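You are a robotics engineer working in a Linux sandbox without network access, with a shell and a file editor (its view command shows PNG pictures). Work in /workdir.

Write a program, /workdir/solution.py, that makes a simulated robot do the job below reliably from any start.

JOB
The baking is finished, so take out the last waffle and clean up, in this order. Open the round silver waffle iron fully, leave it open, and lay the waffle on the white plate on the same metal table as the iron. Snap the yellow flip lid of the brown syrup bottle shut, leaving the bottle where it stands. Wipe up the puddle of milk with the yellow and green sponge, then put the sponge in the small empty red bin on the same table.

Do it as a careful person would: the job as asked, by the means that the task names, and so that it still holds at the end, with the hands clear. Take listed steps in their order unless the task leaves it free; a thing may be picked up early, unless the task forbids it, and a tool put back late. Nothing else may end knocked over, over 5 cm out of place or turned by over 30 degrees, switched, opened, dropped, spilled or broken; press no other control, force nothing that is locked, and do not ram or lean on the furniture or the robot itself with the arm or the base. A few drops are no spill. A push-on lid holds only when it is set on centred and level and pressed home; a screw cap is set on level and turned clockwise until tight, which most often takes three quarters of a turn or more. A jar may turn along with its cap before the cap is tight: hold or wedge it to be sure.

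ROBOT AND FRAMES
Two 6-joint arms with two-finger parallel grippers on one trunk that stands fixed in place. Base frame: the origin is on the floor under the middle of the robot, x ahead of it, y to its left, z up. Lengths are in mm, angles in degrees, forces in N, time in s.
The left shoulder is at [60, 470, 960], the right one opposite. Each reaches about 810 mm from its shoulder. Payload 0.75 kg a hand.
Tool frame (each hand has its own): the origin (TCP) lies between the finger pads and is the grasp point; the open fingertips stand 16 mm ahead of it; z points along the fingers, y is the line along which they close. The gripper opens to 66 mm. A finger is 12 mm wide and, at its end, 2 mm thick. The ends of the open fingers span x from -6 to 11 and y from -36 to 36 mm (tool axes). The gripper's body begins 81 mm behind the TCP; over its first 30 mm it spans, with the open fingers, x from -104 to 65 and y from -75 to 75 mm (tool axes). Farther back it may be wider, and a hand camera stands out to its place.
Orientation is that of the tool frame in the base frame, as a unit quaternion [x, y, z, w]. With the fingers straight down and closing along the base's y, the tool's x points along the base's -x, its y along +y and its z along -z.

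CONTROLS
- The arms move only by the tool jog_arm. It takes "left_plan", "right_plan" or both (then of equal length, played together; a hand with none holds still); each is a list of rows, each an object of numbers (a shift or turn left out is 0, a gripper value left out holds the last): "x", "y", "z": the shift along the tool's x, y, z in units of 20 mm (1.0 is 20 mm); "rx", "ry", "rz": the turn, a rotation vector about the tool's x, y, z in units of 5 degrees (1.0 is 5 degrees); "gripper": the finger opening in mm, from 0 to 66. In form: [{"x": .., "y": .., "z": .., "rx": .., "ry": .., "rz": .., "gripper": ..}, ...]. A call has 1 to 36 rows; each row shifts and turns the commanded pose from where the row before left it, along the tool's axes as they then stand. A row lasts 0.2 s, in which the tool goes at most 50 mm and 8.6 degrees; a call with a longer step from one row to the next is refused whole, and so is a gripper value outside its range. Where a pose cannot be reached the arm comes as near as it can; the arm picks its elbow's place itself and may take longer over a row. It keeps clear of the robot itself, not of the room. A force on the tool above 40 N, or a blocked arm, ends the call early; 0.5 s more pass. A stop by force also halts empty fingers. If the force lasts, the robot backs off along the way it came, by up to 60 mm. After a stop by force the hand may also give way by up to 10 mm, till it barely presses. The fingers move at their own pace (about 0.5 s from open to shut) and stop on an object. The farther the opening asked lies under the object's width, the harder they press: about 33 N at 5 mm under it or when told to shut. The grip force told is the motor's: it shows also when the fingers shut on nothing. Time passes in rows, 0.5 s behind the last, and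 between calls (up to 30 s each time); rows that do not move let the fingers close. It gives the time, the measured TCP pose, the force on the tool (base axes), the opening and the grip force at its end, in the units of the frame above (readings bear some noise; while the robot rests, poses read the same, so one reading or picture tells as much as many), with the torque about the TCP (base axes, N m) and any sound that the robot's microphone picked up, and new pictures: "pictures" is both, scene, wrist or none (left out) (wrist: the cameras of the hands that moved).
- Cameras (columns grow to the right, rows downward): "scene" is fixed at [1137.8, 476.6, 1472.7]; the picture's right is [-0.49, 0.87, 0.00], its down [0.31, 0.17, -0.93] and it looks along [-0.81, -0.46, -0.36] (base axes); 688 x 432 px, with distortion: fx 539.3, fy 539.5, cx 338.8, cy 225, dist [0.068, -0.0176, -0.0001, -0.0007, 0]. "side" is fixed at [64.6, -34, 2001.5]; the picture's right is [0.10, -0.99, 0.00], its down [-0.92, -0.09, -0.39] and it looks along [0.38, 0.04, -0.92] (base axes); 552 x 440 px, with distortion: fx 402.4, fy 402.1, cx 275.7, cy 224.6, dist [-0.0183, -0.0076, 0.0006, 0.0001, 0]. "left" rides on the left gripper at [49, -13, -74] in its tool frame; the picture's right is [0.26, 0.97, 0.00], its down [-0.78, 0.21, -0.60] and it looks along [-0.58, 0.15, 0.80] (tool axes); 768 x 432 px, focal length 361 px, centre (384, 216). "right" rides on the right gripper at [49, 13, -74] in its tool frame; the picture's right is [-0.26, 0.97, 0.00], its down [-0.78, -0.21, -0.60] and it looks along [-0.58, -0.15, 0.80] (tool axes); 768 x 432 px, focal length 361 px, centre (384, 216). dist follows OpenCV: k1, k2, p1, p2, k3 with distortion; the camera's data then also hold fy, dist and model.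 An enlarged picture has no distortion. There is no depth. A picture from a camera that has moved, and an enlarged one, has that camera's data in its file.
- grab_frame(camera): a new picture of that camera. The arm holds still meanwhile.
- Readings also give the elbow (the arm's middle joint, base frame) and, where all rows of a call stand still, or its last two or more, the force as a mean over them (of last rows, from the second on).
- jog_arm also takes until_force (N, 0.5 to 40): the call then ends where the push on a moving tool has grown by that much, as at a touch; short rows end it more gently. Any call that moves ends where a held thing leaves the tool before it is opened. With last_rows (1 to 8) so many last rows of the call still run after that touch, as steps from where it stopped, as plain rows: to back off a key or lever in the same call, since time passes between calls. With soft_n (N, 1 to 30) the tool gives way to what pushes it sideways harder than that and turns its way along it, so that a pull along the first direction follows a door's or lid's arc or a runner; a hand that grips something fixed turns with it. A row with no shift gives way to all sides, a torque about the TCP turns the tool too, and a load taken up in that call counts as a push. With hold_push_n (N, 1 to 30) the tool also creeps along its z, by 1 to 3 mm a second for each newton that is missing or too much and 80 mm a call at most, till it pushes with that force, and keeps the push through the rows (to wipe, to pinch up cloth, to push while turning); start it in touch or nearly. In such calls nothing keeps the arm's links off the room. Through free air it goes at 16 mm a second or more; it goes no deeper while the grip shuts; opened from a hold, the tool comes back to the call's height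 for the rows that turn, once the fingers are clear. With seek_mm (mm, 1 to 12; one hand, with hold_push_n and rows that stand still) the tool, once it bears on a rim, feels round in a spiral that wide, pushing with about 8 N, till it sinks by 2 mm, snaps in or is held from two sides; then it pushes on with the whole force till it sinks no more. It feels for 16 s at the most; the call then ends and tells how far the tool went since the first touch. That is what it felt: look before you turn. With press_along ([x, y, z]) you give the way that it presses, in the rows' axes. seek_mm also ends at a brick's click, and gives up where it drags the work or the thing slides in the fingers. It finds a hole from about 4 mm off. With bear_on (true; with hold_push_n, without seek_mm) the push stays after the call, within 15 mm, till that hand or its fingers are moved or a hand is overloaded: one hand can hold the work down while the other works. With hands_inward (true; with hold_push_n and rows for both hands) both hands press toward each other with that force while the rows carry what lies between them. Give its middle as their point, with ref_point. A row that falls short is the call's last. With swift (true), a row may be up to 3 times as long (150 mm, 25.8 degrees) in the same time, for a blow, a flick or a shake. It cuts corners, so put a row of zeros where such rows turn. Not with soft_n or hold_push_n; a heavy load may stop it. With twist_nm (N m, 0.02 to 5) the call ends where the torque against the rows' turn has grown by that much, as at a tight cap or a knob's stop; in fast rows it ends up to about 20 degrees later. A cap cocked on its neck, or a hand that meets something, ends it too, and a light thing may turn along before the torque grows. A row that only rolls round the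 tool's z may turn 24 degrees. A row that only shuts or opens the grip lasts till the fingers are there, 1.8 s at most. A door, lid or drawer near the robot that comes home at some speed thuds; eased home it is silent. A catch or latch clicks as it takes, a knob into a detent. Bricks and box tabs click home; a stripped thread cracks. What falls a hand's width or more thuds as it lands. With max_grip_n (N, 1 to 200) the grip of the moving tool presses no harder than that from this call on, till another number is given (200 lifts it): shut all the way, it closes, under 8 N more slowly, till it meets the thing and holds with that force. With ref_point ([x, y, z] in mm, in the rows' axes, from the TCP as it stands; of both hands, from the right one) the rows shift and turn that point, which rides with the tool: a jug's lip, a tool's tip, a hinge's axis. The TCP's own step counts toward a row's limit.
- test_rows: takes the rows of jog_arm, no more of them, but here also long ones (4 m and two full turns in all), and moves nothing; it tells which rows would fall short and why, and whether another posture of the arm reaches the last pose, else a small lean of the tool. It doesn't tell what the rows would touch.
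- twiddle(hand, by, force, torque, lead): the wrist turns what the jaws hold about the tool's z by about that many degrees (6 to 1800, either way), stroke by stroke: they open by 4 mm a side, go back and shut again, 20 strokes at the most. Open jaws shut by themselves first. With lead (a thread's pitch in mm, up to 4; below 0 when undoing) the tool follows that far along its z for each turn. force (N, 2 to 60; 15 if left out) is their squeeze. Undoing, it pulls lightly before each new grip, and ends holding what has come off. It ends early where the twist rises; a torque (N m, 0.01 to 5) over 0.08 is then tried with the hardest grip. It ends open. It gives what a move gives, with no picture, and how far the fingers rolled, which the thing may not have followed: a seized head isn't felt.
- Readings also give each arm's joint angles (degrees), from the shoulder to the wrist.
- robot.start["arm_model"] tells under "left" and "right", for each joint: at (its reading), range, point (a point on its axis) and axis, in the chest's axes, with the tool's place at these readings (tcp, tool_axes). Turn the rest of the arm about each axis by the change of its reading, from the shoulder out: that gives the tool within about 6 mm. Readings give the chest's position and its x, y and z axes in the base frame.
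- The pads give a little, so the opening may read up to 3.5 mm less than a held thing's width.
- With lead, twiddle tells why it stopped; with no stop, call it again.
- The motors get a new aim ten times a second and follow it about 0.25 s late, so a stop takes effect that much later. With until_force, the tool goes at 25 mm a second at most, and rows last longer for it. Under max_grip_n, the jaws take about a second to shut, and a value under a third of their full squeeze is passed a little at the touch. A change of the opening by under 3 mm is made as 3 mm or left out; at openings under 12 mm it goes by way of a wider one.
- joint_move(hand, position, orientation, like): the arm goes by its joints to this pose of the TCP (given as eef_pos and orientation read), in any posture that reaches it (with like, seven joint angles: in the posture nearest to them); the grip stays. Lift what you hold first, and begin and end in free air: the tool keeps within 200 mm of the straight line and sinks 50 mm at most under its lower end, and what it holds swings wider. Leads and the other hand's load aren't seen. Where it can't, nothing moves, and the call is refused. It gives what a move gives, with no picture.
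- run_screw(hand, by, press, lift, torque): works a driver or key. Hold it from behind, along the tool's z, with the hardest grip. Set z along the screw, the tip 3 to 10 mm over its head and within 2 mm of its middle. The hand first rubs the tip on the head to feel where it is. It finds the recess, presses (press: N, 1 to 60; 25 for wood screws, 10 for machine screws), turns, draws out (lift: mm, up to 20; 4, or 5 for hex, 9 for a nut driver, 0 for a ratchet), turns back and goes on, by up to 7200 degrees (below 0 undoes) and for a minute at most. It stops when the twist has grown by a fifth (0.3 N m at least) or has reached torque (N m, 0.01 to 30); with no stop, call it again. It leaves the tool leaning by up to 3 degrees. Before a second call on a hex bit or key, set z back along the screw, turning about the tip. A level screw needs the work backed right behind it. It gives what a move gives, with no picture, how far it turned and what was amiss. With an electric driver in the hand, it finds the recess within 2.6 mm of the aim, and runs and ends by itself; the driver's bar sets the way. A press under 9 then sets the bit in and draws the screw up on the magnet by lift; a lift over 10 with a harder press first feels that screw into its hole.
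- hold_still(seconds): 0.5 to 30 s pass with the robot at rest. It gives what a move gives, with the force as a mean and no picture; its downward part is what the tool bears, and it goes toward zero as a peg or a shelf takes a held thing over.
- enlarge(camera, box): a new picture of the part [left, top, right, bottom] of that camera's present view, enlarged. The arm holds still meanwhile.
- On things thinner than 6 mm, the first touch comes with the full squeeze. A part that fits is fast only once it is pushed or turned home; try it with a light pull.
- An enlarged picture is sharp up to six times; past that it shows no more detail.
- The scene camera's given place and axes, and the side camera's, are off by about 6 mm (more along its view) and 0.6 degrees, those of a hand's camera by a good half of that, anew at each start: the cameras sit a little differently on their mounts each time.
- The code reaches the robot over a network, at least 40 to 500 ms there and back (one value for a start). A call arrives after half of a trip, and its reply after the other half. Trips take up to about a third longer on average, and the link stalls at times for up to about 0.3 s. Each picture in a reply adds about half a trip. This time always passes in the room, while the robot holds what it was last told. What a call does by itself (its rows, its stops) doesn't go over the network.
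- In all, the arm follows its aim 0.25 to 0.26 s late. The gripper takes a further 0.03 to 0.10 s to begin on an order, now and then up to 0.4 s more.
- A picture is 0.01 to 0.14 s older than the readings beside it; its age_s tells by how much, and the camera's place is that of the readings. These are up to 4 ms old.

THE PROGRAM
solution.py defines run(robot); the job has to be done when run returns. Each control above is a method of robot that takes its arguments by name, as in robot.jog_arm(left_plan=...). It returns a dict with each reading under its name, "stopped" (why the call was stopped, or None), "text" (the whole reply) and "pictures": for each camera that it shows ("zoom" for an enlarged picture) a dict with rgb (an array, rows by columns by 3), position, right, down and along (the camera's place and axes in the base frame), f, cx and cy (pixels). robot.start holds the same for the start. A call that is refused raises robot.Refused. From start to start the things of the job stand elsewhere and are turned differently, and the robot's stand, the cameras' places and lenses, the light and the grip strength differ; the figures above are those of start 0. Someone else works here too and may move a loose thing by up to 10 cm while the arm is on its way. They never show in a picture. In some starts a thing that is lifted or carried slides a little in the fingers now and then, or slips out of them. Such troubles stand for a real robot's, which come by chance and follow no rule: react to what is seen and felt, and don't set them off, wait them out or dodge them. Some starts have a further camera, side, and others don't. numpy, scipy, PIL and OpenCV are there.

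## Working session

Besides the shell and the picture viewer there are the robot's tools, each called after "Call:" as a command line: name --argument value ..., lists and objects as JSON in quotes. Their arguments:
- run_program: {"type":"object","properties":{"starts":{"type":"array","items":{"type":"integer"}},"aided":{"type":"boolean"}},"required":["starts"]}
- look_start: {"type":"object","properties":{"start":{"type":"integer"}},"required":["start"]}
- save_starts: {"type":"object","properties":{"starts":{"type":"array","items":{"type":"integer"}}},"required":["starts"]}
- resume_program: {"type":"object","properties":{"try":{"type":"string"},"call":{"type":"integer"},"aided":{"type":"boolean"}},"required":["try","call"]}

Start 0 reads:
time: 0.0
left_eef_pos: [300.6, 470.0, 1157.8]
left_orientation: [0.0, 1.0, -0.001, -0.004]
left_ft_force: [-0.2, -0.3, 0.2]
left_wrist_torque: [0.01, -0.04, 0.03]
left_opening: 66.0
left_gripper_force: 0.1
left_joint angles: [0.0, -19.2, 0.0, 90.8, 0.1, 108.9, 0.0]
left_elbow: [17.1, 470.1, 1263.1]
right_eef_pos: [300.2, -470.1, 1158.1]
right_orientation: [-0.001, 1.0, 0.0, -0.003]
right_ft_force: [0.3, -0.3, -0.1]
right_wrist_torque: [0.03, 0.01, 0.03]
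right_opening: 66.0
right_gripper_force: 0.1
right_joint angles: [-0.1, -19.3, 0.0, 90.8, 0.0, 108.9, -0.2]
right_elbow: [16.9, -470.0, 1263.1]
chest position: [-0.1, -0.1, 960.1]
chest axes: [[1.0, 0.0, 0.0], [0.0, 1.0, 0.0], [0.0, 0.0, 1.0]]
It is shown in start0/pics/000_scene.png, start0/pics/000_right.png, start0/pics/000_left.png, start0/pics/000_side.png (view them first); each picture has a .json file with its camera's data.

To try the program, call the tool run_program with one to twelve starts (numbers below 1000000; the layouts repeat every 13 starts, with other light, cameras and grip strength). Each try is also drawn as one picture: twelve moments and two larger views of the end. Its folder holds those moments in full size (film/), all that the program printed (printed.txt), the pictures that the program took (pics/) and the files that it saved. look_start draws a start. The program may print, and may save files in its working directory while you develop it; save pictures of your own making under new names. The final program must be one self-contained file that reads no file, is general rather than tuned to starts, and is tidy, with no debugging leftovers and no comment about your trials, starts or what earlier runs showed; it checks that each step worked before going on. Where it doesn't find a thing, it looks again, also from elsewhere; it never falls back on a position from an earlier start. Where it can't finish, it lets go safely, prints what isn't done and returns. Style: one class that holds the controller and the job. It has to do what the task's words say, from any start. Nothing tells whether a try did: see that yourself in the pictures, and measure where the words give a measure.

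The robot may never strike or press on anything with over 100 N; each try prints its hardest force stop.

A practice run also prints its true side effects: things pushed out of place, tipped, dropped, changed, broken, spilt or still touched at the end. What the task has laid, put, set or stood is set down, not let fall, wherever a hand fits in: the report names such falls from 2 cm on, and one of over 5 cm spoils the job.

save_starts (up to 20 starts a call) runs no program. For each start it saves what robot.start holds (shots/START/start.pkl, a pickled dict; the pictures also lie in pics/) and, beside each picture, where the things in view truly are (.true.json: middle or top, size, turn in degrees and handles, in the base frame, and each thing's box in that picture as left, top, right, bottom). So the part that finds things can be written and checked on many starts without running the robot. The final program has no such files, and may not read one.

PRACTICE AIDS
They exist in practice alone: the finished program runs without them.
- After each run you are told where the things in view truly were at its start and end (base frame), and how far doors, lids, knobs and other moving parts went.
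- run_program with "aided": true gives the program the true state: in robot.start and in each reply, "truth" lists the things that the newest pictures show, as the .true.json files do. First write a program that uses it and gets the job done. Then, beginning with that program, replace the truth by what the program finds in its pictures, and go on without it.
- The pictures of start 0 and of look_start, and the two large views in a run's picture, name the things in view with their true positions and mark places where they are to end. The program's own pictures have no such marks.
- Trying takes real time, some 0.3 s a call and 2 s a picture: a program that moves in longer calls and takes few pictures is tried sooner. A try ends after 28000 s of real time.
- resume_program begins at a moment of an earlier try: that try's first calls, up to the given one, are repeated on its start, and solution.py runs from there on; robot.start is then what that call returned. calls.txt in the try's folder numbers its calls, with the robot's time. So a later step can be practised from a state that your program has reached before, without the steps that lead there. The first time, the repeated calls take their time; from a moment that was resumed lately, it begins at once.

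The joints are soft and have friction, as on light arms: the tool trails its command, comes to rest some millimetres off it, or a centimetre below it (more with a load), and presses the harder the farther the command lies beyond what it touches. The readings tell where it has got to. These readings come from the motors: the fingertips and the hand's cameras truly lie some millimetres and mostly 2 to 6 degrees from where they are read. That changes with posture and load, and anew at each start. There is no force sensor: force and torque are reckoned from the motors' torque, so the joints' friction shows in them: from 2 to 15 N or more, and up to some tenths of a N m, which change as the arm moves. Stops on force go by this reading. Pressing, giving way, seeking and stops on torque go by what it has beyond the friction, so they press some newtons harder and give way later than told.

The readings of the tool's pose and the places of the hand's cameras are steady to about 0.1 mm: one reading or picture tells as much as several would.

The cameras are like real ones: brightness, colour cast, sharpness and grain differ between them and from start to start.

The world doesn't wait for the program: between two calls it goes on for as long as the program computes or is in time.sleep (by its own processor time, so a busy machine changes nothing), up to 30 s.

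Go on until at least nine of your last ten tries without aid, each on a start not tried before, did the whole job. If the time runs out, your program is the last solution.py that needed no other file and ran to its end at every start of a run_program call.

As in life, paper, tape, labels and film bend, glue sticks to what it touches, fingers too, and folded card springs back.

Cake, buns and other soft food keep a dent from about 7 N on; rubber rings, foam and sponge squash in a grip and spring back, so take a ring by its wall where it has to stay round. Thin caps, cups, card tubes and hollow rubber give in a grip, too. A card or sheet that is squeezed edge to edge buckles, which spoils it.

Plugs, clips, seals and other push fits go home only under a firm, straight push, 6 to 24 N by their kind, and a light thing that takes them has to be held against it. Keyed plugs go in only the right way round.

```bash
cd /workdir && ls -laR . | head -50 && cat start0/pics/*.json; nproc; free -g; python3 -V
```

```text
.:
total 16
drwxr-xr-x  4 agent agent 4096 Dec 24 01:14 .
drwxr-xr-x 22 root  root  4096 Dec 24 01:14 ..
drwxr-xr-x  2 agent agent 4096 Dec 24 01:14 pics
drwxr-xr-x  3 agent agent 4096 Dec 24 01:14 start0

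./pics:
total 8
drwxr-xr-x 2 agent agent 4096 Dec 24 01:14 .
drwxr-xr-x 4 agent agent 4096 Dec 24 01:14 ..

./start0:
total 12
drwxr-xr-x 3 agent agent 4096 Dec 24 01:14 .
drwxr-xr-x 4 agent agent 4096 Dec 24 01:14 ..
drwxr-xr-x 2 agent agent 4096 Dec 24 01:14 pics

./start0/pics:
total 1716
drwxr-xr-x 2 agent agent   4096 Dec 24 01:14 .
drwxr-xr-x 3 agent agent   4096 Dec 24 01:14 ..
-rw-r--r-- 1 agent agent    196 Jan  1  1970 000_left.json
-rw-r--r-- 1 agent agent 417853 Jan  1  1970 000_left.png
-rw-r--r-- 1 agent agent    198 Jan  1  1970 000_right.json
-rw-r--r-- 1 agent agent 473914 Jan  1  1970 000_right.png
-rw-r--r-- 1 agent agent    275 Jan  1  1970 000_scene.json
-rw-r--r-- 1 agent agent 471082 Jan  1  1970 000_scene.png
-rw-r--r-- 1 agent agent    274 Jan  1  1970 000_side.json
-rw-r--r-- 1 agent agent 359768 Jan  1  1970 000_side.png
{"position": [252.6, 457.0, 1232.2], "right": [-0.2544, 0.9671, -0.0006], "down": [0.781, 0.2058, 0.5896], "along": [0.5704, 0.1496, -0.8077], "f": 361.0, "cx": 384.0, "cy": 216.0, "age_s": 0.092}{"position": [252.9, -457.0, 1232.9], "right": [0.2565, 0.9666, -0.0028], "down": [0.7801, -0.2052, 0.5911], "along": [0.5707, -0.1537, -0.8066], "f": 361.0, "cx": 384.0, "cy": 216.0, "age_s": 0.09}{"position": [1137.8, 476.6, 1472.7], "right": [-0.4896, 0.8719, 0.0], "down": [0.3117, 0.175, -0.9339], "along": [-0.8143, -0.4573, -0.3574], "f": 539.3, "cx": 338.8, "cy": 225.0, "fy": 539.5, "dist": [0.068, -0.0176, -0.0001, -0.0007, 0], "model": "radial", "age_s": 0.099}{"position": [64.6, -34.0, 2001.5], "right": [0.1023, -0.9948, 0.0], "down": [-0.9175, -0.0944, -0.3863], "along": [0.3843, 0.0395, -0.9224], "f": 402.4, "cx": 275.7, "cy": 224.6, "fy": 402.1, "dist": [-0.0183, -0.0076, 0.0006, 0.0001, 0], "model": "radial", "age_s": 0.077}2
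               total        used        free      shared  buff/cache   available
Mem:               3           0           3           0           0           3
Swap:              0           0           0
Python 3.13.15
```

View /workdir/start0/pics/000_scene.png

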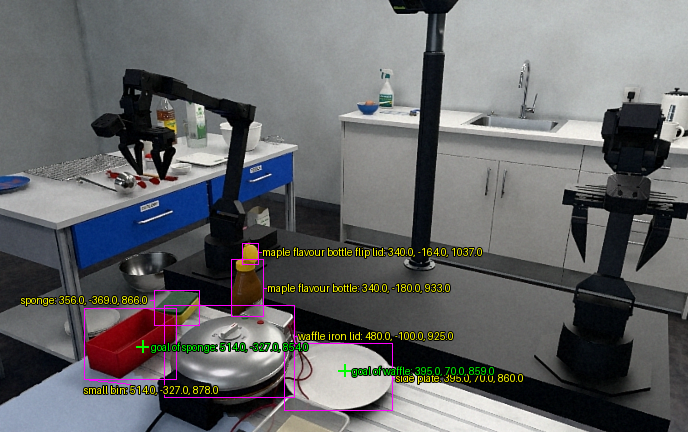

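View /workdir/start0/pics/000_side.png

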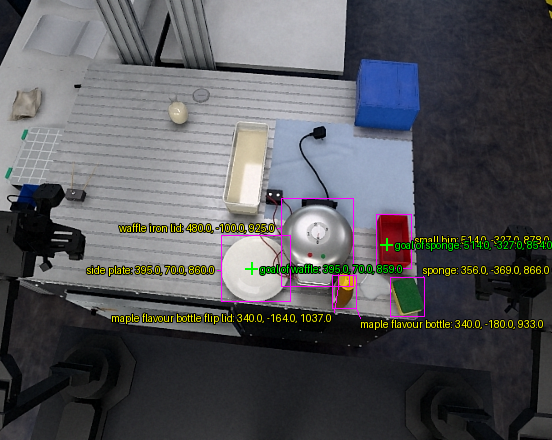

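View /workdir/start0/pics/000_left.png

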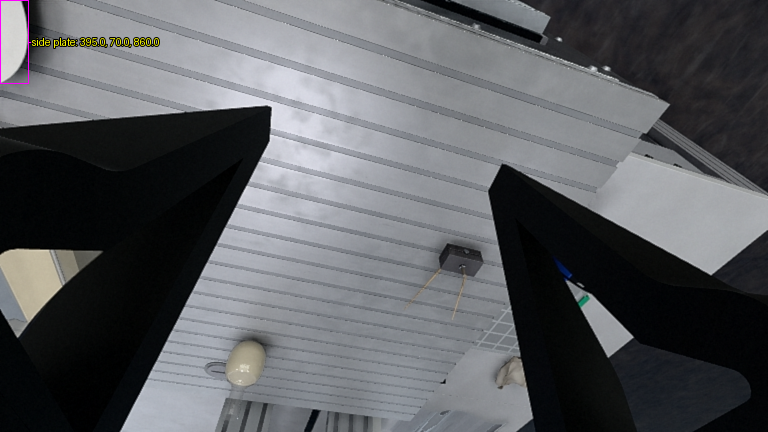

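View /workdir/start0/pics/000_right.png

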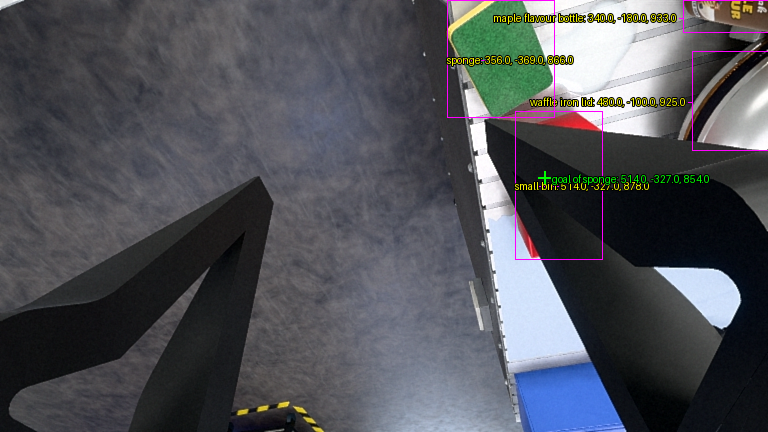

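Call:
save_starts --starts '[0,1,2,3,4,5,6,7,8,9,10,11,12,13,14,15,16,17,18,19]'

```text
shots/0: start.pkl, pics/000_scene.true.json, pics/000_right.true.json, pics/000_left.true.json, pics/000_side.true.json
shots/1: start.pkl, pics/000_scene.true.json, pics/000_right.true.json, pics/000_left.true.json, pics/000_side.true.json
shots/2: start.pkl, pics/000_scene.true.json, pics/000_right.true.json, pics/000_left.true.json, pics/000_side.true.json
shots/3: start.pkl, pics/000_scene.true.json, pics/000_right.true.json, pics/000_left.true.json, pics/000_side.true.json
shots/4: start.pkl, pics/000_scene.true.json, pics/000_right.true.json, pics/000_left.true.json, pics/000_side.true.json
shots/5: start.pkl, pics/000_scene.true.json, pics/000_right.true.json, pics/000_left.true.json, pics/000_side.true.json
shots/6: start.pkl, pics/000_scene.true.json, pics/000_right.true.json, pics/000_left.true.json, pics/000_side.true.json
shots/7: start.pkl, pics/000_scene.true.json, pics/000_right.true.json, pics/000_left.true.json, pics/000_side.true.json
shots/8: start.pkl, pics/000_scene.true.json, pics/000_right.true.json, pics/000_left.true.json, pics/000_side.true.json
shots/9: start.pkl, pics/000_scene.true.json, pics/000_right.true.json, pics/000_left.true.json, pics/000_side.true.json
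shots/10: start.pkl, pics/000_scene.true.json, pics/000_right.true.json, pics/000_left.true.json, pics/000_side.true.json
shots/11: start.pkl, pics/000_scene.true.json, pics/000_right.true.json, pics/000_left.true.json, pics/000_side.true.json
shots/12: start.pkl, pics/000_scene.true.json, pics/000_right.true.json, pics/000_left.true.json, pics/000_side.true.json
shots/13: start.pkl, pics/000_scene.true.json, pics/000_right.true.json, pics/000_left.true.json, pics/000_side.true.json
shots/14: start.pkl, pics/000_scene.true.json, pics/000_right.true.json, pics/000_left.true.json, pics/000_side.true.json
shots/15: start.pkl, pics/000_scene.true.json, pics/000_right.true.json, pics/000_left.true.json, pics/000_side.true.json
shots/16: start.pkl, pics/000_scene.true.json, pics/000_right.true.json, pics/000_left.true.json, pics/000_side.true.json
shots/17: start.pkl, pics/000_scene.true.json, pics/000_right.true.json, pics/000_left.true.json, pics/000_side.true.json
shots/18: start.pkl, pics/000_scene.true.json, pics/000_right.true.json, pics/000_left.true.json, pics/000_side.true.json
shots/19: start.pkl, pics/000_scene.true.json, pics/000_right.true.json, pics/000_left.true.json, pics/000_side.true.json
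```

```bash
cd /workdir && ls shots/0 shots/0/pics; for f in shots/0/pics/*.true.json; do echo $f; cat $f; echo; done; python3 -c "
import pickle
d=pickle.load(open('shots/0/start.pkl','rb'))
for k,v in d.items():
    if k=='pictures':
        for c,p in v.items():
            print(c,{a:(b if a!='rgb' else b.shape) for a,b in p.items()})
    else: print(k,repr(v))
"; pip list 2>/dev/null
```

```text
shots/0:
pics
start.pkl

shots/0/pics:
000_left.json
000_left.png
000_left.true.json
000_right.json
000_right.png
000_right.true.json
000_scene.json
000_scene.png
000_scene.true.json
000_side.json
000_side.png
000_side.true.json
shots/0/pics/000_left.true.json
{"time_s": 0.0, "things": [{"name": "waffle iron lid", "centre": [480.0, -100.0, 925.0], "handles": [[358.0, -100.0, 925.0]], "moves": "turns", "axis": [0.0, 1.0, 0.0], "pivot": [606.0, -100.0, 906.0], "now": -0.0, "shut_open": [0.0, 100.0]}, {"name": "side plate", "centre": [395.0, 70.0, 860.0], "size": [200.0, 197.0, 20.0], "yaw": -90.0, "tilt": 0, "foot_top_z": [850.0, 870.0], "box": [0, 0, 28, 83]}, {"name": "maple flavour bottle flip lid", "centre": [340.0, -164.0, 1037.0], "handles": [[340.0, -174.0, 1055.0]], "moves": "turns", "axis": [-1.0, 0.0, 0.0], "pivot": [340.0, -161.0, 1017.0], "now": 70.0, "shut_open": [0.0, 150.0]}, {"name": "sponge", "centre": [356.0, -369.0, 866.0], "corners": [[408.0, -383.0, 853.0], [389.0, -326.0, 853.0], [304.0, -355.0, 867.0], [323.0, -412.0, 879.0]], "top_z": 882.0}, {"name": "red bin", "top": [514.0, -327.0, 854.0], "size": [74.0, 142.0], "yaw": -87.0}, {"name": "maple flavour bottle", "centre": [340.0, -180.0, 933.0], "size": [72.0, 46.0, 166.0], "yaw": 0.0, "tilt": 0, "foot_top_z": [850.0, 1016.0]}, {"name": "small bin", "centre": [514.0, -327.0, 878.0], "size": [82.0, 150.0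, 56.0], "yaw": -87.0, "tilt": 0, "foot_top_z": [850.0, 907.0]}]}
shots/0/pics/000_right.true.json
{"time_s": 0.0, "things": [{"name": "waffle iron lid", "centre": [480.0, -100.0, 925.0], "handles": [[358.0, -100.0, 925.0]], "moves": "turns", "axis": [0.0, 1.0, 0.0], "pivot": [606.0, -100.0, 906.0], "now": -0.0, "shut_open": [0.0, 100.0], "box": [692, 51, 768, 150]}, {"name": "side plate", "centre": [395.0, 70.0, 860.0], "size": [200.0, 197.0, 20.0], "yaw": -90.0, "tilt": 0, "foot_top_z": [850.0, 870.0]}, {"name": "maple flavour bottle flip lid", "centre": [340.0, -164.0, 1037.0], "handles": [[340.0, -174.0, 1055.0]], "moves": "turns", "axis": [-1.0, 0.0, 0.0], "pivot": [340.0, -161.0, 1017.0], "now": 70.0, "shut_open": [0.0, 150.0]}, {"name": "sponge", "centre": [356.0, -369.0, 866.0], "corners": [[408.0, -383.0, 853.0], [389.0, -326.0, 853.0], [304.0, -355.0, 867.0], [323.0, -412.0, 879.0]], "top_z": 882.0, "box": [447, 0, 554, 117]}, {"name": "red bin", "top": [514.0, -327.0, 854.0], "size": [74.0, 142.0], "yaw": -87.0}, {"name": "maple flavour bottle", "centre": [340.0, -180.0, 933.0], "size": [72.0, 46.0, 166.0], "yaw": 0.0, "tilt": 0, "foot_top_z": [850.0, 1016.0], "box": [683, 0, 768, 32]}, {"name": "small bin", "centre": [514.0, -327.0, 878.0], "size": [82.0, 150.0, 56.0], "yaw": -87.0, "tilt": 0, "foot_top_z": [850.0, 907.0], "box": [515, 111, 602, 259]}]}
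shots/0/pics/000_scene.true.json
{"time_s": 0.0, "things": [{"name": "waffle iron lid", "centre": [480.0, -100.0, 925.0], "handles": [[358.0, -100.0, 925.0]], "moves": "turns", "axis": [0.0, 1.0, 0.0], "pivot": [606.0, -100.0, 906.0], "now": -0.0, "shut_open": [0.0, 100.0], "box": [164, 305, 294, 397]}, {"name": "side plate", "centre": [395.0, 70.0, 860.0], "size": [200.0, 197.0, 20.0], "yaw": -90.0, "tilt": 0, "foot_top_z": [850.0, 870.0], "box": [284, 343, 392, 410]}, {"name": "maple flavour bottle flip lid", "centre": [340.0, -164.0, 1037.0], "handles": [[340.0, -174.0, 1055.0]], "moves": "turns", "axis": [-1.0, 0.0, 0.0], "pivot": [340.0, -161.0, 1017.0], "now": 70.0, "shut_open": [0.0, 150.0], "box": [242, 243, 258, 264]}, {"name": "sponge", "centre": [356.0, -369.0, 866.0], "corners": [[408.0, -383.0, 853.0], [389.0, -326.0, 853.0], [304.0, -355.0, 867.0], [323.0, -412.0, 879.0]], "top_z": 882.0, "box": [154, 290, 199, 325]}, {"name": "red bin", "top": [514.0, -327.0, 854.0], "size": [74.0, 142.0], "yaw": -87.0}, {"name": "maple flavour bottle", "centre": [340.0, -180.0, 933.0], "size": [72.0, 46.0, 166.0], "yaw": 0.0, "tilt": 0, "foot_top_z": [850.0, 1016.0], "box": [231, 259, 263, 316]}, {"name": "small bin", "centre": [514.0, -327.0, 878.0], "size": [82.0, 150.0, 56.0], "yaw": -87.0, "tilt": 0, "foot_top_z": [850.0, 907.0], "box": [84, 308, 176, 379]}]}
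shots/0/pics/000_side.true.json
{"time_s": 0.0, "things": [{"name": "waffle iron lid", "centre": [480.0, -100.0, 925.0], "handles": [[358.0, -100.0, 925.0]], "moves": "turns", "axis": [0.0, 1.0, 0.0], "pivot": [606.0, -100.0, 906.0], "now": -0.0, "shut_open": [0.0, 100.0], "box": [281, 198, 353, 286]}, {"name": "side plate", "centre": [395.0, 70.0, 860.0], "size": [200.0, 197.0, 20.0], "yaw": -90.0, "tilt": 0, "foot_top_z": [850.0, 870.0], "box": [221, 235, 290, 301]}, {"name": "maple flavour bottle flip lid", "centre": [340.0, -164.0, 1037.0], "handles": [[340.0, -174.0, 1055.0]], "moves": "turns", "axis": [-1.0, 0.0, 0.0], "pivot": [340.0, -161.0, 1017.0], "now": 70.0, "shut_open": [0.0, 150.0], "box": [338, 271, 349, 286]}, {"name": "sponge", "centre": [356.0, -369.0, 866.0], "corners": [[408.0, -383.0, 853.0], [389.0, -326.0, 853.0], [304.0, -355.0, 867.0], [323.0, -412.0, 879.0]], "top_z": 882.0, "box": [390, 277, 424, 316]}, {"name": "red bin", "top": [514.0, -327.0, 854.0], "size": [74.0, 142.0], "yaw": -87.0}, {"name": "maple flavour bottle", "centre": [340.0, -180.0, 933.0], "size": [72.0, 46.0, 166.0], "yaw": 0.0, "tilt": 0, "foot_top_z": [850.0, 1016.0], "box": [332, 275, 356, 308]}, {"name": "small bin", "centre": [514.0, -327.0, 878.0], "size": [82.0, 150.0, 56.0], "yaw": -87.0, "tilt": 0, "foot_top_z": [850.0, 907.0], "box": [376, 214, 411, 268]}]}
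stopped None
text 'time: 0.0\nleft_eef_pos: [300.6, 470.0, 1157.8]\nleft_orientation: [0.0, 1.0, -0.001, -0.004]\nleft_ft_force: [-0.2, -0.3, 0.2]\nleft_wrist_torque: [0.01, -0.04, 0.03]\nleft_opening: 66.0\nleft_gripper_force: 0.1\nleft_joint angles: [0.0, -19.2, 0.0, 90.8, 0.1, 108.9, 0.0]\nleft_elbow: [17.1, 470.1, 1263.1]\nright_eef_pos: [300.2, -470.1, 1158.1]\nright_orientation: [-0.001, 1.0, 0.0, -0.003]\nright_ft_force: [0.3, -0.3, -0.1]\nright_wrist_torque: [0.03, 0.01, 0.03]\nright_opening: 66.0\nright_gripper_force: 0.1\nright_joint angles: [-0.1, -19.3, 0.0, 90.8, 0.0, 108.9, -0.2]\nright_elbow: [16.9, -470.0, 1263.1]\nchest position: [-0.1, -0.1, 960.1]\nchest axes: [[1.0, 0.0, 0.0], [0.0, 1.0, 0.0], [0.0, 0.0, 1.0]]'
time 0.0
left_eef_pos [300.6, 470.0, 1157.8]
left_orientation [0.0, 1.0, -0.001, -0.004]
left_ft_force [-0.2, -0.3, 0.2]
left_wrist_torque [0.01, -0.04, 0.03]
left_opening 66.0
left_gripper_force 0.1
left_joint angles [0.0, -19.2, 0.0, 90.8, 0.1, 108.9, 0.0]
left_elbow [17.1, 470.1, 1263.1]
right_eef_pos [300.2, -470.1, 1158.1]
right_orientation [-0.001, 1.0, 0.0, -0.003]
right_ft_force [0.3, -0.3, -0.1]
right_wrist_torque [0.03, 0.01, 0.03]
right_opening 66.0
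right_gripper_force 0.1
right_joint angles [-0.1, -19.3, 0.0, 90.8, 0.0, 108.9, -0.2]
right_elbow [16.9, -470.0, 1263.1]
chest position [-0.1, -0.1, 960.1]
chest axes [[1.0, 0.0, 0.0], [0.0, 1.0, 0.0], [0.0, 0.0, 1.0]]
scene {'position': array([1137.8,  476.6, 1472.7]), 'right': array([-0.4896,  0.8719,  0.    ]), 'down': array([ 0.3117,  0.175 , -0.9339]), 'along': array([-0.8143, -0.4573, -0.3574]), 'f': 539.3, 'cx': 338.8, 'cy': 225.0, 'fy': 539.5, 'dist': array([ 0.068 , -0.0176, -0.0001, -0.0007,  0.    ]), 'model': 'radial', 'age_s': 0.099, 'rgb': (432, 688, 3)}
right {'position': array([ 252.9, -457. , 1232.9]), 'right': array([ 0.2565,  0.9666, -0.0028]), 'down': array([ 0.7801, -0.2052,  0.5911]), 'along': array([ 0.5707, -0.1537, -0.8066]), 'f': 361.0, 'cx': 384.0, 'cy': 216.0, 'age_s': 0.09, 'rgb': (432, 768, 3)}
left {'position': array([ 252.6,  457. , 1232.2]), 'right': array([-2.544e-01,  9.671e-01, -6.000e-04]), 'down': array([0.781 , 0.2058, 0.5896]), 'along': array([ 0.5704,  0.1496, -0.8077]), 'f': 361.0, 'cx': 384.0, 'cy': 216.0, 'age_s': 0.092, 'rgb': (432, 768, 3)}
side {'position': array([  64.6,  -34. , 2001.5]), 'right': array([ 0.1023, -0.9948,  0.    ]), 'down': array([-0.9175, -0.0944, -0.3863]), 'along': array([ 0.3843,  0.0395, -0.9224]), 'f': 402.4, 'cx': 275.7, 'cy': 224.6, 'fy': 402.1, 'dist': array([-0.0183, -0.0076,  0.0006,  0.0001,  0.    ]), 'model': 'radial', 'age_s': 0.077, 'rgb': (440, 552, 3)}
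arm_model {'left': {'at': [-0.01, -19.22, 0.0, 90.84, 0.07, 108.88, -0.01], 'range': [[-175.0, 175.0], [-104.0, 70.0], [0.0, 0.0], [2.0, 178.0], [-175.0, 175.0], [-105.0, 126.0], [-175.0, 175.0]], 'point': [[60.0, 470.0, -48.0], [60.0, 470.0, 0.0], [60.0, 470.0, 0.0], [17.5, 470.0, 302.9], [207.3, 470.0, 366.0], [302.2, 470.0, 397.5], [301.3, 469.9, 292.7]], 'axis': [[0.0, 0.0, -1.0], [-0.0002, 1.0, 0.0], [0.0, 0.0, 0.0], [-0.0002, 1.0, 0.0], [-0.949, -0.0002, -0.3154], [0.0002, 1.0, -0.0012], [0.0087, 0.0012, 1.0]], 'slides': [False, False, False, False, False, False, False], 'tcp': [300.5, 469.8, 197.8], 'tool_axes': [[-1.0, -0.0004, 0.0079], [-0.0004, 1.0, -0.0012], [-0.0079, -0.0012, -1.0]]}, 'right': {'at': [-0.05, -19.27, 0.0, 90.8, 0.04, 108.91, -0.18], 'range': [[-175.0, 175.0], [-104.0, 70.0], [0.0, 0.0], [2.0, 178.0], [-175.0, 175.0], [-105.0, 126.0], [-175.0, 175.0]], 'point': [[60.0, -470.0, -48.1], [60.0, -470.0, 0.0], [60.0, -470.0, 0.0], [17.2, -470.0, 302.8], [206.9, -470.1, 366.2], [301.7, -470.2, 397.9], [300.9, -470.1, 293.2]], 'axis': [[0.0, 0.0, 1.0], [0.0009, 1.0, 0.0], [0.0, 0.0, 0.0], [0.0009, 1.0, 0.0], [0.9485, -0.0009, 0.3169], [0.0007, 1.0, 0.0007], [-0.0076, 0.0007, -1.0]], 'slides': [False, False, False, False, False, False, False], 'tcp': [300.3, -470.1, 198.2], 'tool_axes': [[-1.0, -0.0017, 0.0068], [-0.0017, 1.0, 0.0007], [-0.0068, 0.0007, -1.0]]}}
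```

```bash
cd /workdir && mkdir -p dev view && cat > dev/tab.py <<'E'
import pickle,json,glob,sys,os
import numpy as np
for s in sorted(int(x) for x in os.listdir('shots')):
    d=pickle.load(open(f'shots/{s}/start.pkl','rb'))
    th={}
    for f in glob.glob(f'shots/{s}/pics/*.true.json'):
        for t in json.load(open(f))['things']:
            t.pop('box',None); th[t['name']]=t
    print('---',s,list(d['pictures']),d['left_eef_pos'],d['right_eef_pos'],d['chest position'])
    for c in ('scene','side'):
        if c in d['pictures']:
            p=d['pictures'][c]; print('   ',c,p['position'],p['along'],p['f'],p['rgb'].shape)
    for n,t in th.items():
        print('  ',{k:v for k,v in t.items() if k not in('moves','shut_open')})
E
python3 dev/tab.py | cut -c1-230 | sed 's/\.0//g' | head -150
```

```text
--- 0 ['scene', 'right', 'left', 'side'] [300.6, 470, 1157.8] [300.2, -470.1, 1158.1] [-0.1, -0.1, 960.1]
    scene [1137.8  476.6 1472.7] [-0.8143 -0.4573 -0.3574] 539.3 (432, 688, 3)
    side [  64.6  -34.  2001.5] [ 0.3843  0395 -0.9224] 402.4 (440, 552, 3)
   {'name': 'waffle iron lid', 'centre': [480, -100, 925], 'handles': [[358, -100, 925]], 'axis': [0, 1, 0], 'pivot': [606, -100, 906], 'now': -0}
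   {'name': 'side plate', 'centre': [395, 70, 860], 'size': [200, 197, 20], 'yaw': -90, 'tilt': 0, 'foot_top_z': [850, 870]}
   {'name': 'maple flavour bottle flip lid', 'centre': [340, -164, 1037], 'handles': [[340, -174, 1055]], 'axis': [-1, 0, 0], 'pivot': [340, -161, 1017], 'now': 70}
   {'name': 'sponge', 'centre': [356, -369, 866], 'corners': [[408, -383, 853], [389, -326, 853], [304, -355, 867], [323, -412, 879]], 'top_z': 882}
   {'name': 'red bin', 'top': [514, -327, 854], 'size': [74, 142], 'yaw': -87}
   {'name': 'maple flavour bottle', 'centre': [340, -180, 933], 'size': [72, 46, 166], 'yaw': 0, 'tilt': 0, 'foot_top_z': [850, 1016]}
   {'name': 'small bin', 'centre': [514, -327, 878], 'size': [82, 150, 56], 'yaw': -87, 'tilt': 0, 'foot_top_z': [850, 907]}
--- 1 ['scene', 'right', 'left', 'side'] [300.2, 469.8, 1158.5] [300.1, -469.6, 1158.6] [-0.1, -0.1, 960.1]
    scene [1005.3 -692.  1383.9] [-0.7282  0.5799 -0.3652] 400.3 (432, 688, 3)
    side [ 426.   111.  2073.3] [-0259 -0.1634 -0.9862] 565.9 (440, 552, 3)
   {'name': 'waffle iron lid', 'centre': [480, -100, 925], 'handles': [[358, -100, 925]], 'axis': [0, 1, 0], 'pivot': [606, -100, 906], 'now': -0}
   {'name': 'side plate', 'centre': [419, 186, 860], 'size': [200, 197, 20], 'yaw': 0, 'tilt': 0, 'foot_top_z': [850, 870]}
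   {'name': 'maple flavour bottle flip lid', 'centre': [340, -164, 1037], 'handles': [[340, -174, 1055]], 'axis': [-1, 0, 0], 'pivot': [340, -161, 1017], 'now': 70}
   {'name': 'sponge', 'centre': [351, -355, 866], 'corners': [[396, -325, 853], [341, -302, 853], [306, -384, 867], [361, -408, 853]], 'top_z': 882}
   {'name': 'red bin', 'top': [497, -321, 854], 'size': [74, 142], 'yaw': -166}
   {'name': 'maple flavour bottle', 'centre': [340, -180, 933], 'size': [72, 46, 166], 'yaw': 0, 'tilt': 0, 'foot_top_z': [850, 1016]}
   {'name': 'small bin', 'centre': [497, -321, 878], 'size': [82, 150, 56], 'yaw': -166, 'tilt': 0, 'foot_top_z': [850, 906]}
--- 2 ['scene', 'right', 'left', 'side'] [300.5, 470.2, 1158.1] [300.1, -469.6, 1158.2] [0.2, 0, 960]
    scene [1145.9 -543.  1260.2] [-0.8696  0.4533 -0.1956] 394.6 (432, 688, 3)
    side [ 478.2   82.8 2049.7] [-0676 -0.1322 -0.9889] 586.7 (440, 552, 3)
   {'name': 'waffle iron lid', 'centre': [480, -100, 925], 'handles': [[358, -100, 925]], 'axis': [0, 1, 0], 'pivot': [606, -100, 906], 'now': -0}
   {'name': 'side plate', 'centre': [392, 193, 860], 'size': [200, 197, 20], 'yaw': 168, 'tilt': 0, 'foot_top_z': [850, 870]}
   {'name': 'maple flavour bottle flip lid', 'centre': [340, -164, 1037], 'handles': [[340, -174, 1055]], 'axis': [-1, 0, 0], 'pivot': [340, -161, 1017], 'now': 70}
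   {'name': 'sponge', 'centre': [355, -348, 866], 'corners': [[408, -340, 853], [368, -296, 853], [302, -356, 867], [342, -400, 853]], 'top_z': 882}
   {'name': 'red bin', 'top': [505, -310, 854], 'size': [74, 142], 'yaw': -90}
   {'name': 'maple flavour bottle', 'centre': [340, -180, 933], 'size': [72, 46, 166], 'yaw': 0, 'tilt': 0, 'foot_top_z': [850, 1016]}
   {'name': 'small bin', 'centre': [505, -310, 878], 'size': [82, 150, 56], 'yaw': -90, 'tilt': 0, 'foot_top_z': [850, 907]}
--- 3 ['scene', 'right', 'left', 'side'] [300.4, 469.8, 1157.9] [300.4, -470.6, 1158.2] [0.1, -0.1, 960.1]
    scene [ 984.7 -723.7 1309.8] [-0.7262  0.6308 -0.2731] 389.2 (432, 688, 3)
    side [  71.   -17.  2013.4] [ 0.3755  0216 -0.9266] 404.5 (440, 552, 3)
   {'name': 'waffle iron lid', 'centre': [480, -100, 925], 'handles': [[358, -100, 925]], 'axis': [0, 1, 0], 'pivot': [606, -100, 906], 'now': -0}
   {'name': 'side plate', 'centre': [414, 192, 860], 'size': [200, 197, 20], 'yaw': -152, 'tilt': 0, 'foot_top_z': [850, 870]}
   {'name': 'maple flavour bottle flip lid', 'centre': [340, -164, 1037], 'handles': [[340, -174, 1055]], 'axis': [-1, 0, 0], 'pivot': [340, -161, 1017], 'now': 70}
   {'name': 'sponge', 'centre': [353, -369, 866], 'corners': [[399, -341, 853], [309, -337, 853], [307, -397, 853], [396, -401, 867]], 'top_z': 882}
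   {'name': 'red bin', 'top': [496, -324, 854], 'size': [74, 142], 'yaw': 2}
   {'name': 'maple flavour bottle', 'centre': [340, -180, 933], 'size': [72, 46, 166], 'yaw': 0, 'tilt': 0, 'foot_top_z': [850, 1016]}
   {'name': 'small bin', 'centre': [496, -324, 878], 'size': [82, 150, 56], 'yaw': 2, 'tilt': 0, 'foot_top_z': [850, 906]}
--- 4 ['scene', 'right', 'left', 'side'] [300.7, 470.5, 1157.8] [300.3, -470.2, 1158.4] [0, -0.1, 960]
    scene [1168.2 -441.8 1413.9] [-0.846   0.353  -0.3997] 409.9 (432, 688, 3)
    side [ 373.2   60.9 2052.4] [ 0179 -0.1689 -0.9855] 586.7 (440, 552, 3)
   {'name': 'waffle iron lid', 'centre': [480, -100, 925], 'handles': [[358, -100, 925]], 'axis': [0, 1, 0], 'pivot': [606, -100, 906], 'now': -0}
   {'name': 'side plate', 'centre': [395, 70, 860], 'size': [200, 197, 20], 'yaw': -90, 'tilt': 0, 'foot_top_z': [850, 870]}
   {'name': 'maple flavour bottle flip lid', 'centre': [340, -164, 1037], 'handles': [[340, -174, 1055]], 'axis': [-1, 0, 0], 'pivot': [340, -161, 1017], 'now': 70}
   {'name': 'sponge', 'centre': [361, -354, 866], 'corners': [[411, -333, 853], [323, -316, 867], [311, -375, 853], [399, -392, 853]], 'top_z': 882}
   {'name': 'red bin', 'top': [505, -310, 854], 'size': [74, 142], 'yaw': -90}
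   {'name': 'maple flavour bottle', 'centre': [340, -180, 933], 'size': [72, 46, 166], 'yaw': 0, 'tilt': 0, 'foot_top_z': [850, 1016]}
   {'name': 'small bin', 'centre': [505, -310, 878], 'size': [82, 150, 56], 'yaw': -90, 'tilt': 0, 'foot_top_z': [850, 907]}
--- 5 ['scene', 'right', 'left', 'side'] [300.3, 470.4, 1158.2] [300.7, -470, 1158] [0, 0.1, 960.1]
    scene [ 989.9 -680.4 1438.9] [-0.7019  0.5632 -0.436 ] 404.9 (432, 688, 3)
    side [ 353.7  161.4 2060.4] [ 0331 -0.2615 -0.9646] 586.7 (440, 552, 3)
   {'name': 'waffle iron lid', 'centre': [480, -100, 925], 'handles': [[358, -100, 925]], 'axis': [0, 1, 0], 'pivot': [606, -100, 906], 'now': -0}
   {'name': 'side plate', 'centre': [395, 70, 860], 'size': [200, 197, 20], 'yaw': -90, 'tilt': 0, 'foot_top_z': [850, 870]}
   {'name': 'maple flavour bottle flip lid', 'centre': [340, -164, 1037], 'handles': [[340, -174, 1055]], 'axis': [-1, 0, 0], 'pivot': [340, -161, 1017], 'now': 70}
   {'name': 'sponge', 'centre': [370, -360, 866], 'corners': [[415, -390, 879], [415, -330, 853], [325, -330, 853], [325, -390, 853]], 'top_z': 882}
   {'name': 'red bin', 'top': [511, -323, 854], 'size': [74, 142], 'yaw': -177}
   {'name': 'maple flavour bottle', 'centre': [340, -180, 933], 'size': [72, 46, 166], 'yaw': 0, 'tilt': 0, 'foot_top_z': [850, 1016]}
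   {'name': 'small bin', 'centre': [511, -323, 878], 'size': [82, 150, 56], 'yaw': -177, 'tilt': 0, 'foot_top_z': [850, 906]}
--- 6 ['scene', 'right', 'left', 'side'] [300.6, 469.6, 1158.2] [300.9, -470.2, 1158.3] [0, -0, 960.1]
    scene [ 917.7 -747.1 1316.8] [-0.6649  0.6874 -0.292 ] 377.2 (432, 688, 3)
    side [  93.8  -20.7 2000.5] [ 0.3559  0258 -0.9342] 399.3 (440, 552, 3)
   {'name': 'waffle iron lid', 'centre': [480, -100, 925], 'handles': [[358, -100, 925]], 'axis': [0, 1, 0], 'pivot': [606, -100, 906], 'now': -0}
   {'name': 'side plate', 'centre': [439, 143, 860], 'size': [200, 197, 20], 'yaw': 86, 'tilt': 0, 'foot_top_z': [850, 870]}
   {'name': 'maple flavour bottle flip lid', 'centre': [340, -164, 1037], 'handles': [[340, -174, 1055]], 'axis': [-1, 0, 0], 'pivot': [340, -161, 1017], 'now': 70}
   {'name': 'sponge', 'centre': [370, -360, 866], 'corners': [[415, -390, 879], [415, -330, 853], [325, -330, 853], [325, -390, 853]], 'top_z': 882}
   {'name': 'red bin', 'top': [505, -310, 854], 'size': [74, 142], 'yaw': -90}
   {'name': 'maple flavour bottle', 'centre': [340, -180, 933], 'size': [72, 46, 166], 'yaw': 0, 'tilt': 0, 'foot_top_z': [850, 1016]}
   {'name': 'small bin', 'centre': [505, -310, 878], 'size': [82, 150, 56], 'yaw': -90, 'tilt': 0, 'foot_top_z': [850, 907]}
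--- 7 ['scene', 'right', 'left', 'side'] [300.1, 470.3, 1158.3] [300.5, -469.9, 1158.2] [0, -0.1, 959.9]
    scene [1273.4 -177.7 1395. ] [-0.9262  0.1403 -0.3499] 439.4 (432, 688, 3)
    side [  85.7  105.3 1989.7] [ 0.3391 -0.2528 -0.9061] 514.5 (440, 552, 3)
   {'name': 'waffle iron lid', 'centre': [480, -100, 925], 'handles': [[358, -100, 925]], 'axis': [0, 1, 0], 'pivot': [606, -100, 906], 'now': -0}
   {'name': 'side plate', 'centre': [395, 70, 860], 'size': [200, 197, 20], 'yaw': -90, 'tilt': 0, 'foot_top_z': [850, 870]}
   {'name': 'maple flavour bottle flip lid', 'centre': [340, -164, 1037], 'handles': [[340, -174, 1055]], 'axis': [-1, 0, 0], 'pivot': [340, -161, 1017], 'now': 70}
   {'name': 'sponge', 'centre': [354, -355, 866], 'corners': [[408, -351, 853], [330, -307, 853], [300, -359, 853], [378, -403, 879]], 'top_z': 882}
   {'name': 'red bin', 'top': [505, -310, 854], 'size': [74, 142], 'yaw': -90}
   {'name': 'maple flavour bottle', 'centre': [340, -180, 933], 'size': [72, 46, 166], 'yaw': 0, 'tilt': 0, 'foot_top_z': [850, 1016]}
   {'name': 'small bin', 'centre': [505, -310, 878], 'size': [82, 150, 56], 'yaw': -90, 'tilt': 0, 'foot_top_z': [850, 907]}
--- 8 ['scene', 'right', 'left', 'side'] [300, 470.1, 1158.2] [300.8, -470.3, 1158] [0, 0, 960]
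    scene [1163.2 -390.1 1491.7] [-0.8128  0.3009 -0.4989] 430.4 (432, 688, 3)
    side [ 505.  -288.5 2003.4] [-0981  0.1682 -0.9809] 567.1 (440, 552, 3)
   {'name': 'waffle iron lid', 'centre': [480, -100, 925], 'handles': [[358, -100, 925]], 'axis': [0, 1, 0], 'pivot': [606, -100, 906], 'now': -0}
   {'name': 'side plate', 'centre': [385, 133, 860], 'size': [200, 197, 20], 'yaw': -84, 'tilt': 0, 'foot_top_z': [850, 870]}
   {'name': 'maple flavour bottle flip lid', 'centre': [340, -164, 1037], 'handles': [[340, -174, 1055]], 'axis': [-1, 0, 0], 'pivot': [340, -161, 1017], 'now': 70}
   {'name': 'sponge', 'centre': [370, -360, 866], 'corners': [[415, -390, 879], [415, -330, 853], [325, -330, 853], [325, -390, 853]], 'top_z': 882}
   {'name': 'red bin', 'top': [505, -310, 854], 'size': [74, 142], 'yaw': -90}
   {'name': 'maple flavour bottle', 'centre': [340, -180, 933], 'size': [72, 46, 166], 'yaw': 0, 'tilt': 0, 'foot_top_z': [850, 1016]}
   {'name': 'small bin', 'centre': [505, -310, 878], 'size': [82, 150, 56], 'yaw': -90, 'tilt': 0, 'foot_top_z': [850, 907]}
--- 9 ['scene', 'right', 'left', 'side'] [300.6, 469.8, 1157.4] [300.1, -469.8, 1158.2] [0, 0, 959.8]
    scene [1251.7  216.8 1469.3] [-0.8991 -0.1889 -0.3949] 539.4 (432, 688, 3)
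    side [ 500.1   59.5 2062.8] [-0838 -0.1319 -0.9877] 586.7 (440, 552, 3)
   {'name': 'waffle iron lid', 'centre': [480, -100, 925], 'handles': [[358, -100, 925]], 'axis': [0, 1, 0], 'pivot': [606, -100, 906], 'now': -0}
   {'name': 'side plate', 'centre': [423, 150, 860], 'size': [200, 197, 20], 'yaw': 163, 'tilt': 0, 'foot_top_z': [850, 870]}
   {'name': 'maple flavour bottle flip lid', 'centre': [340, -164, 1037], 'handles': [[340, -174, 1055]], 'axis': [-1, 0, 0], 'pivot': [340, -161, 1017], 'now': 70}
   {'name': 'sponge', 'centre': [370, -360, 866], 'corners': [[415, -390, 879], [415, -330, 853], [325, -330, 853], [325, -390, 853]], 'top_z': 882}
   {'name': 'red bin', 'top': [502, -316, 854], 'size': [74, 142], 'yaw': -177}
   {'name': 'maple flavour bottle', 'centre': [340, -180, 933], 'size': [72, 46, 166], 'yaw': 0, 'tilt': 0, 'foot_top_z': [850, 1016]}
   {'name': 'small bin', 'centre': [502, -316, 878], 'size': [82, 150, 56], 'yaw': -177, 'tilt': 0, 'foot_top_z': [850, 906]}
--- 10 ['scene', 'right', 'left', 'side'] [300.5, 470.1, 1158.4] [300.7, -470.1, 1158] [0, 0.1, 960]
    scene [1107.5 -606.9 1379. ] [-0.7936  0.4909 -0.3596] 397.9 (432, 688, 3)
    side [ 610.9   34.5 2065.1] [-0.254  -0218 -0.967 ] 435.3 (440, 552, 3)
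   {'name': 'waffle iron lid', 'centre': [480, -150, 925], 'handles': [[358, -150, 925]], 'axis': [0, 1, 0], 'pivot': [606, -150, 906], 'now': -0}
   {'name': 'side plate', 'centre': [374, 98, 860], 'size': [200, 197, 20], 'yaw': 3, 'tilt': 0, 'foot_top_z': [850, 870]}
   {'name': 'maple flavour bottle flip lid', 'centre': [340, -214, 1037], 'handles': [[340, -224, 1055]], 'axis': [-1, 0, 0], 'pivot': [340, -211, 1017], 'now': 70}
   {'name': 'sponge', 'centre': [360, -397, 866], 'corners': [[399, -360, 853], [341, -347, 867], [321, -434, 879], [379, -447, 867]], 'top_z': 882}
   {'name': 'red bin', 'top': [505, -360, 854], 'size': [74, 142], 'yaw': -90}
   {'name': 'maple flavour bottle', 'centre': [340, -230, 933], 'size': [72, 46, 166], 'yaw': 0, 'tilt': 0, 'foot_top_z': [850, 1016]}
   {'name': 'small bin', 'centre': [505, -360, 878], 'size': [82, 150, 56], 'yaw': -90, 'tilt': 0, 'foot_top_z': [850, 907]}
   {'name': 'browning dial', 'centre': [490, -150, 954], 'handles': [[490, -150, 958]], 'axis': [0, 0, -1], 'pivot': [490, -150, 950], 'now': 0}
   {'name': 'skewer fork', 'centre': [632, 624, 871], 'size': [90, 141, 43], 'yaw': -91, 'tilt': 0, 'foot_top_z': [850, 893]}
--- 11 ['scene', 'right', 'left', 'side'] [300.6, 470, 1157.4] [300.5, -470.3, 1158.1] [-0, -0.1, 960.2]
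    scene [1272.5 -264.6 1322.6] [-0.9422  0.2115 -0.2599] 423.2 (432, 688, 3)
    side [ 489.2  128.4 2043.2] [-075  -0.1972 -0.9775] 586.7 (440, 552, 3)
   {'name': 'waffle iron lid', 'centre': [480, -100, 925], 'handles': [[358, -100, 925]], 'axis': [0, 1, 0], 'pivot': [606, -100, 906], 'now': -0}
   {'name': 'side plate', 'centre': [416, 135, 860], 'size': [200, 197, 20], 'yaw': -167, 'tilt': 0, 'foot_top_z': [850, 870]}
   {'name': 'maple flavour bottle flip lid', 'centre': [340, -164, 1037], 'handles': [[340, -174, 1055]], 'axis': [-1, 0, 0], 'pivot': [340, -161, 1017], 'now': 70}
   {'name': 'sponge', 'centre': [352, -364, 866], 'corners': [[404, -380, 879], [386, -322, 853], [300, -348, 853], [318, -406, 867]], 'top_z': 882}
   {'name': 'red bin', 'top': [505, -310, 854], 'size': [74, 142], 'yaw': -90}
   {'name': 'maple flavour bottle', 'centre': [340, -180, 933], 'size': [72, 46, 166], 'yaw': 0, 'tilt': 0, 'foot_top_z': [850, 1016]}
   {'name': 'small bin', 'centre': [505, -310, 878], 'size': [82, 150, 56], 'yaw': -90, 'tilt': 0, 'foot_top_z': [850, 907]}
--- 12 ['scene', 'right', 'left', 'side'] [300.6, 470.2, 1157.9] [300.8, -470, 1157.8] [0.2, -0.2, 959.9]
    scene [1223.8 -342.9 1421.2] [-0.878   0.2683 -0.3963] 427.5 (432, 688, 3)
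    side [ 479.7  139.3 2049.8] [-0655 -0.2033 -0.9769] 586.7 (440, 552, 3)
   {'name': 'waffle iron lid', 'centre': [480, -100, 925], 'handles': [[358, -100, 925]], 'axis': [0, 1, 0], 'pivot': [606, -100, 906], 'now': -0}
   {'name': 'side plate', 'centre': [427, 142, 860], 'size': [200, 197, 20], 'yaw': 89, 'tilt': 0, 'foot_top_z': [850, 870]}
   {'name': 'maple flavour bottle flip lid', 'centre': [340, -164, 1037], 'handles': [[340, -174, 1055]], 'axis': [-1, 0, 0], 'pivot': [340, -161, 1017], 'now': 70}
   {'name': 'sponge', 'centre': [352, -355, 866], 'corners': [[406, -357, 879], [375, -306, 867], [298, -353, 853], [330, -404, 867]], 'top_z': 882}
   {'name': 'red bin', 'top': [518, -315, 854], 'size': [74, 142], 'yaw': -84}
   {'name': 'maple flavour bottle', 'centre': [340, -180, 933], 'size': [72, 46, 166], 'yaw': 0, 'tilt': 0, 'foot_top_z': [850, 1016]}
   {'name': 'small bin', 'centre': [518, -315, 878], 'size': [82, 150, 56], 'yaw': -84, 'tilt': 0, 'foot_top_z': [850, 907]}
--- 13 ['scene', 'right', 'left', 'side'] [300.6, 469.5, 1157.6] [300.2, -470, 1158.1] [0, -0, 960]
    scene [ 884.1  730.1 1473.4] [-0.5772 -0.7348 -0.3562] 589.1 (432, 688, 3)
    side [ 380.3  296.4 2018.6] [ 0058 -0.3818 -0.9242] 586.7 (440, 552, 3)
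   {'name': 'waffle iron lid', 'centre': [480, -100, 925], 'handles': [[358, -100, 925]], 'axis': [0, 1, 0], 'pivot': [606, -100, 906], 'now': -0}
   {'name': 'side plate', 'centre': [395, 70, 860], 'size': [200, 197, 20], 'yaw': -90, 'tilt': 0, 'foot_top_z': [850, 870]}
   {'name': 'maple flavour bottle flip lid', 'centre': [340, -164, 1037], 'handles': [[340, -174, 1055]], 'axis': [-1, 0, 0], 'pivot': [340, -161, 1017], 'now': 70}
   {'name': 'sponge', 'centre': [356, -369, 866], 'corners': [[408, -383, 853], [389, -326, 853], [304, -355, 867], [323, -412, 879]], 'top_z': 882}
   {'name': 'red bin', 'top': [514, -327, 854], 'size': [74, 142], 'yaw': -87}
   {'name': 'maple flavour bottle', 'centre': [340, -180, 933], 'size': [72, 46, 166], 'yaw': 0, 'tilt': 0, 'foot_top_z': [850, 1016]}
   {'name': 'small bin', 'centre': [514, -327, 878], 'size': [82, 150, 56], 'yaw': -87, 'tilt': 0, 'foot_top_z': [850, 907]}
--- 14 ['scene', 'right', 'left', 'side'] [300.3, 469.7, 1158.2] [300.4, -469.4, 1158.3] [-0.1, 0, 960]
    scene [ 790.1 -838.6 1357.3] [-0.4899  0.7966 -0.3541] 375.9 (432, 688, 3)
    side [ 483.6   56.6 2075. ] [-0767 -0.1098 -0.991 ] 586.7 (440, 552, 3)
   {'name': 'waffle iron lid', 'centre': [480, -100, 925], 'handles': [[358, -100, 925]], 'axis': [0, 1, 0], 'pivot': [606, -100, 906], 'now': -0}
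   {'name': 'side plate', 'centre': [419, 186, 860], 'size': [200, 197, 20], 'yaw': 0, 'tilt': 0, 'foot_top_z': [850, 870]}
   {'name': 'maple flavour bottle flip lid', 'centre': [340, -164, 1037], 'handles': [[340, -174, 1055]], 'axis': [-1, 0, 0], 'pivot': [340, -161, 1017], 'now': 70}
   {'name': 'sponge', 'centre': [351, -355, 866], 'corners': [[396, -325, 853], [341, -302, 853], [306, -384, 867], [361, -408, 853]], 'top_z': 882}
   {'name': 'red bin', 'top': [497, -321, 854], 'size': [74, 142], 'yaw': -166}
```

```bash
cd /workdir && cat > dev/mont.py <<'E'
import pickle,sys,numpy as np,cv2
cam=sys.argv[1]; ss=[int(x) for x in sys.argv[3:]]
ims=[]
for s in ss:
    d=pickle.load(open(f'shots/{s}/start.pkl','rb'))
    if cam not in d['pictures']: continue
    im=d['pictures'][cam]['rgb'][:,:,::-1].copy()
    c=np.zeros((460,700 if cam!='side' else 600,3),np.uint8); h=min(460,im.shape[0]); w=min(c.shape[1],im.shape[1]); c[:h,:w]=im[:h,:w]
    cv2.putText(c,str(s),(5,25),0,0.9,(0,255,255),2); ims.append(c)
while len(ims)%3: ims.append(ims[0]*0)
cv2.imwrite(sys.argv[2],np.vstack([np.hstack(ims[i:i+3]) for i in range(0,len(ims),3)]))
E
python3 dev/mont.py side view/side_a.png 0 1 2 3 4 5 6 7 8; python3 dev/mont.py scene view/scene_a.png 0 1 2 3 4 5 6 7 8
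```

```text
(no output)
```

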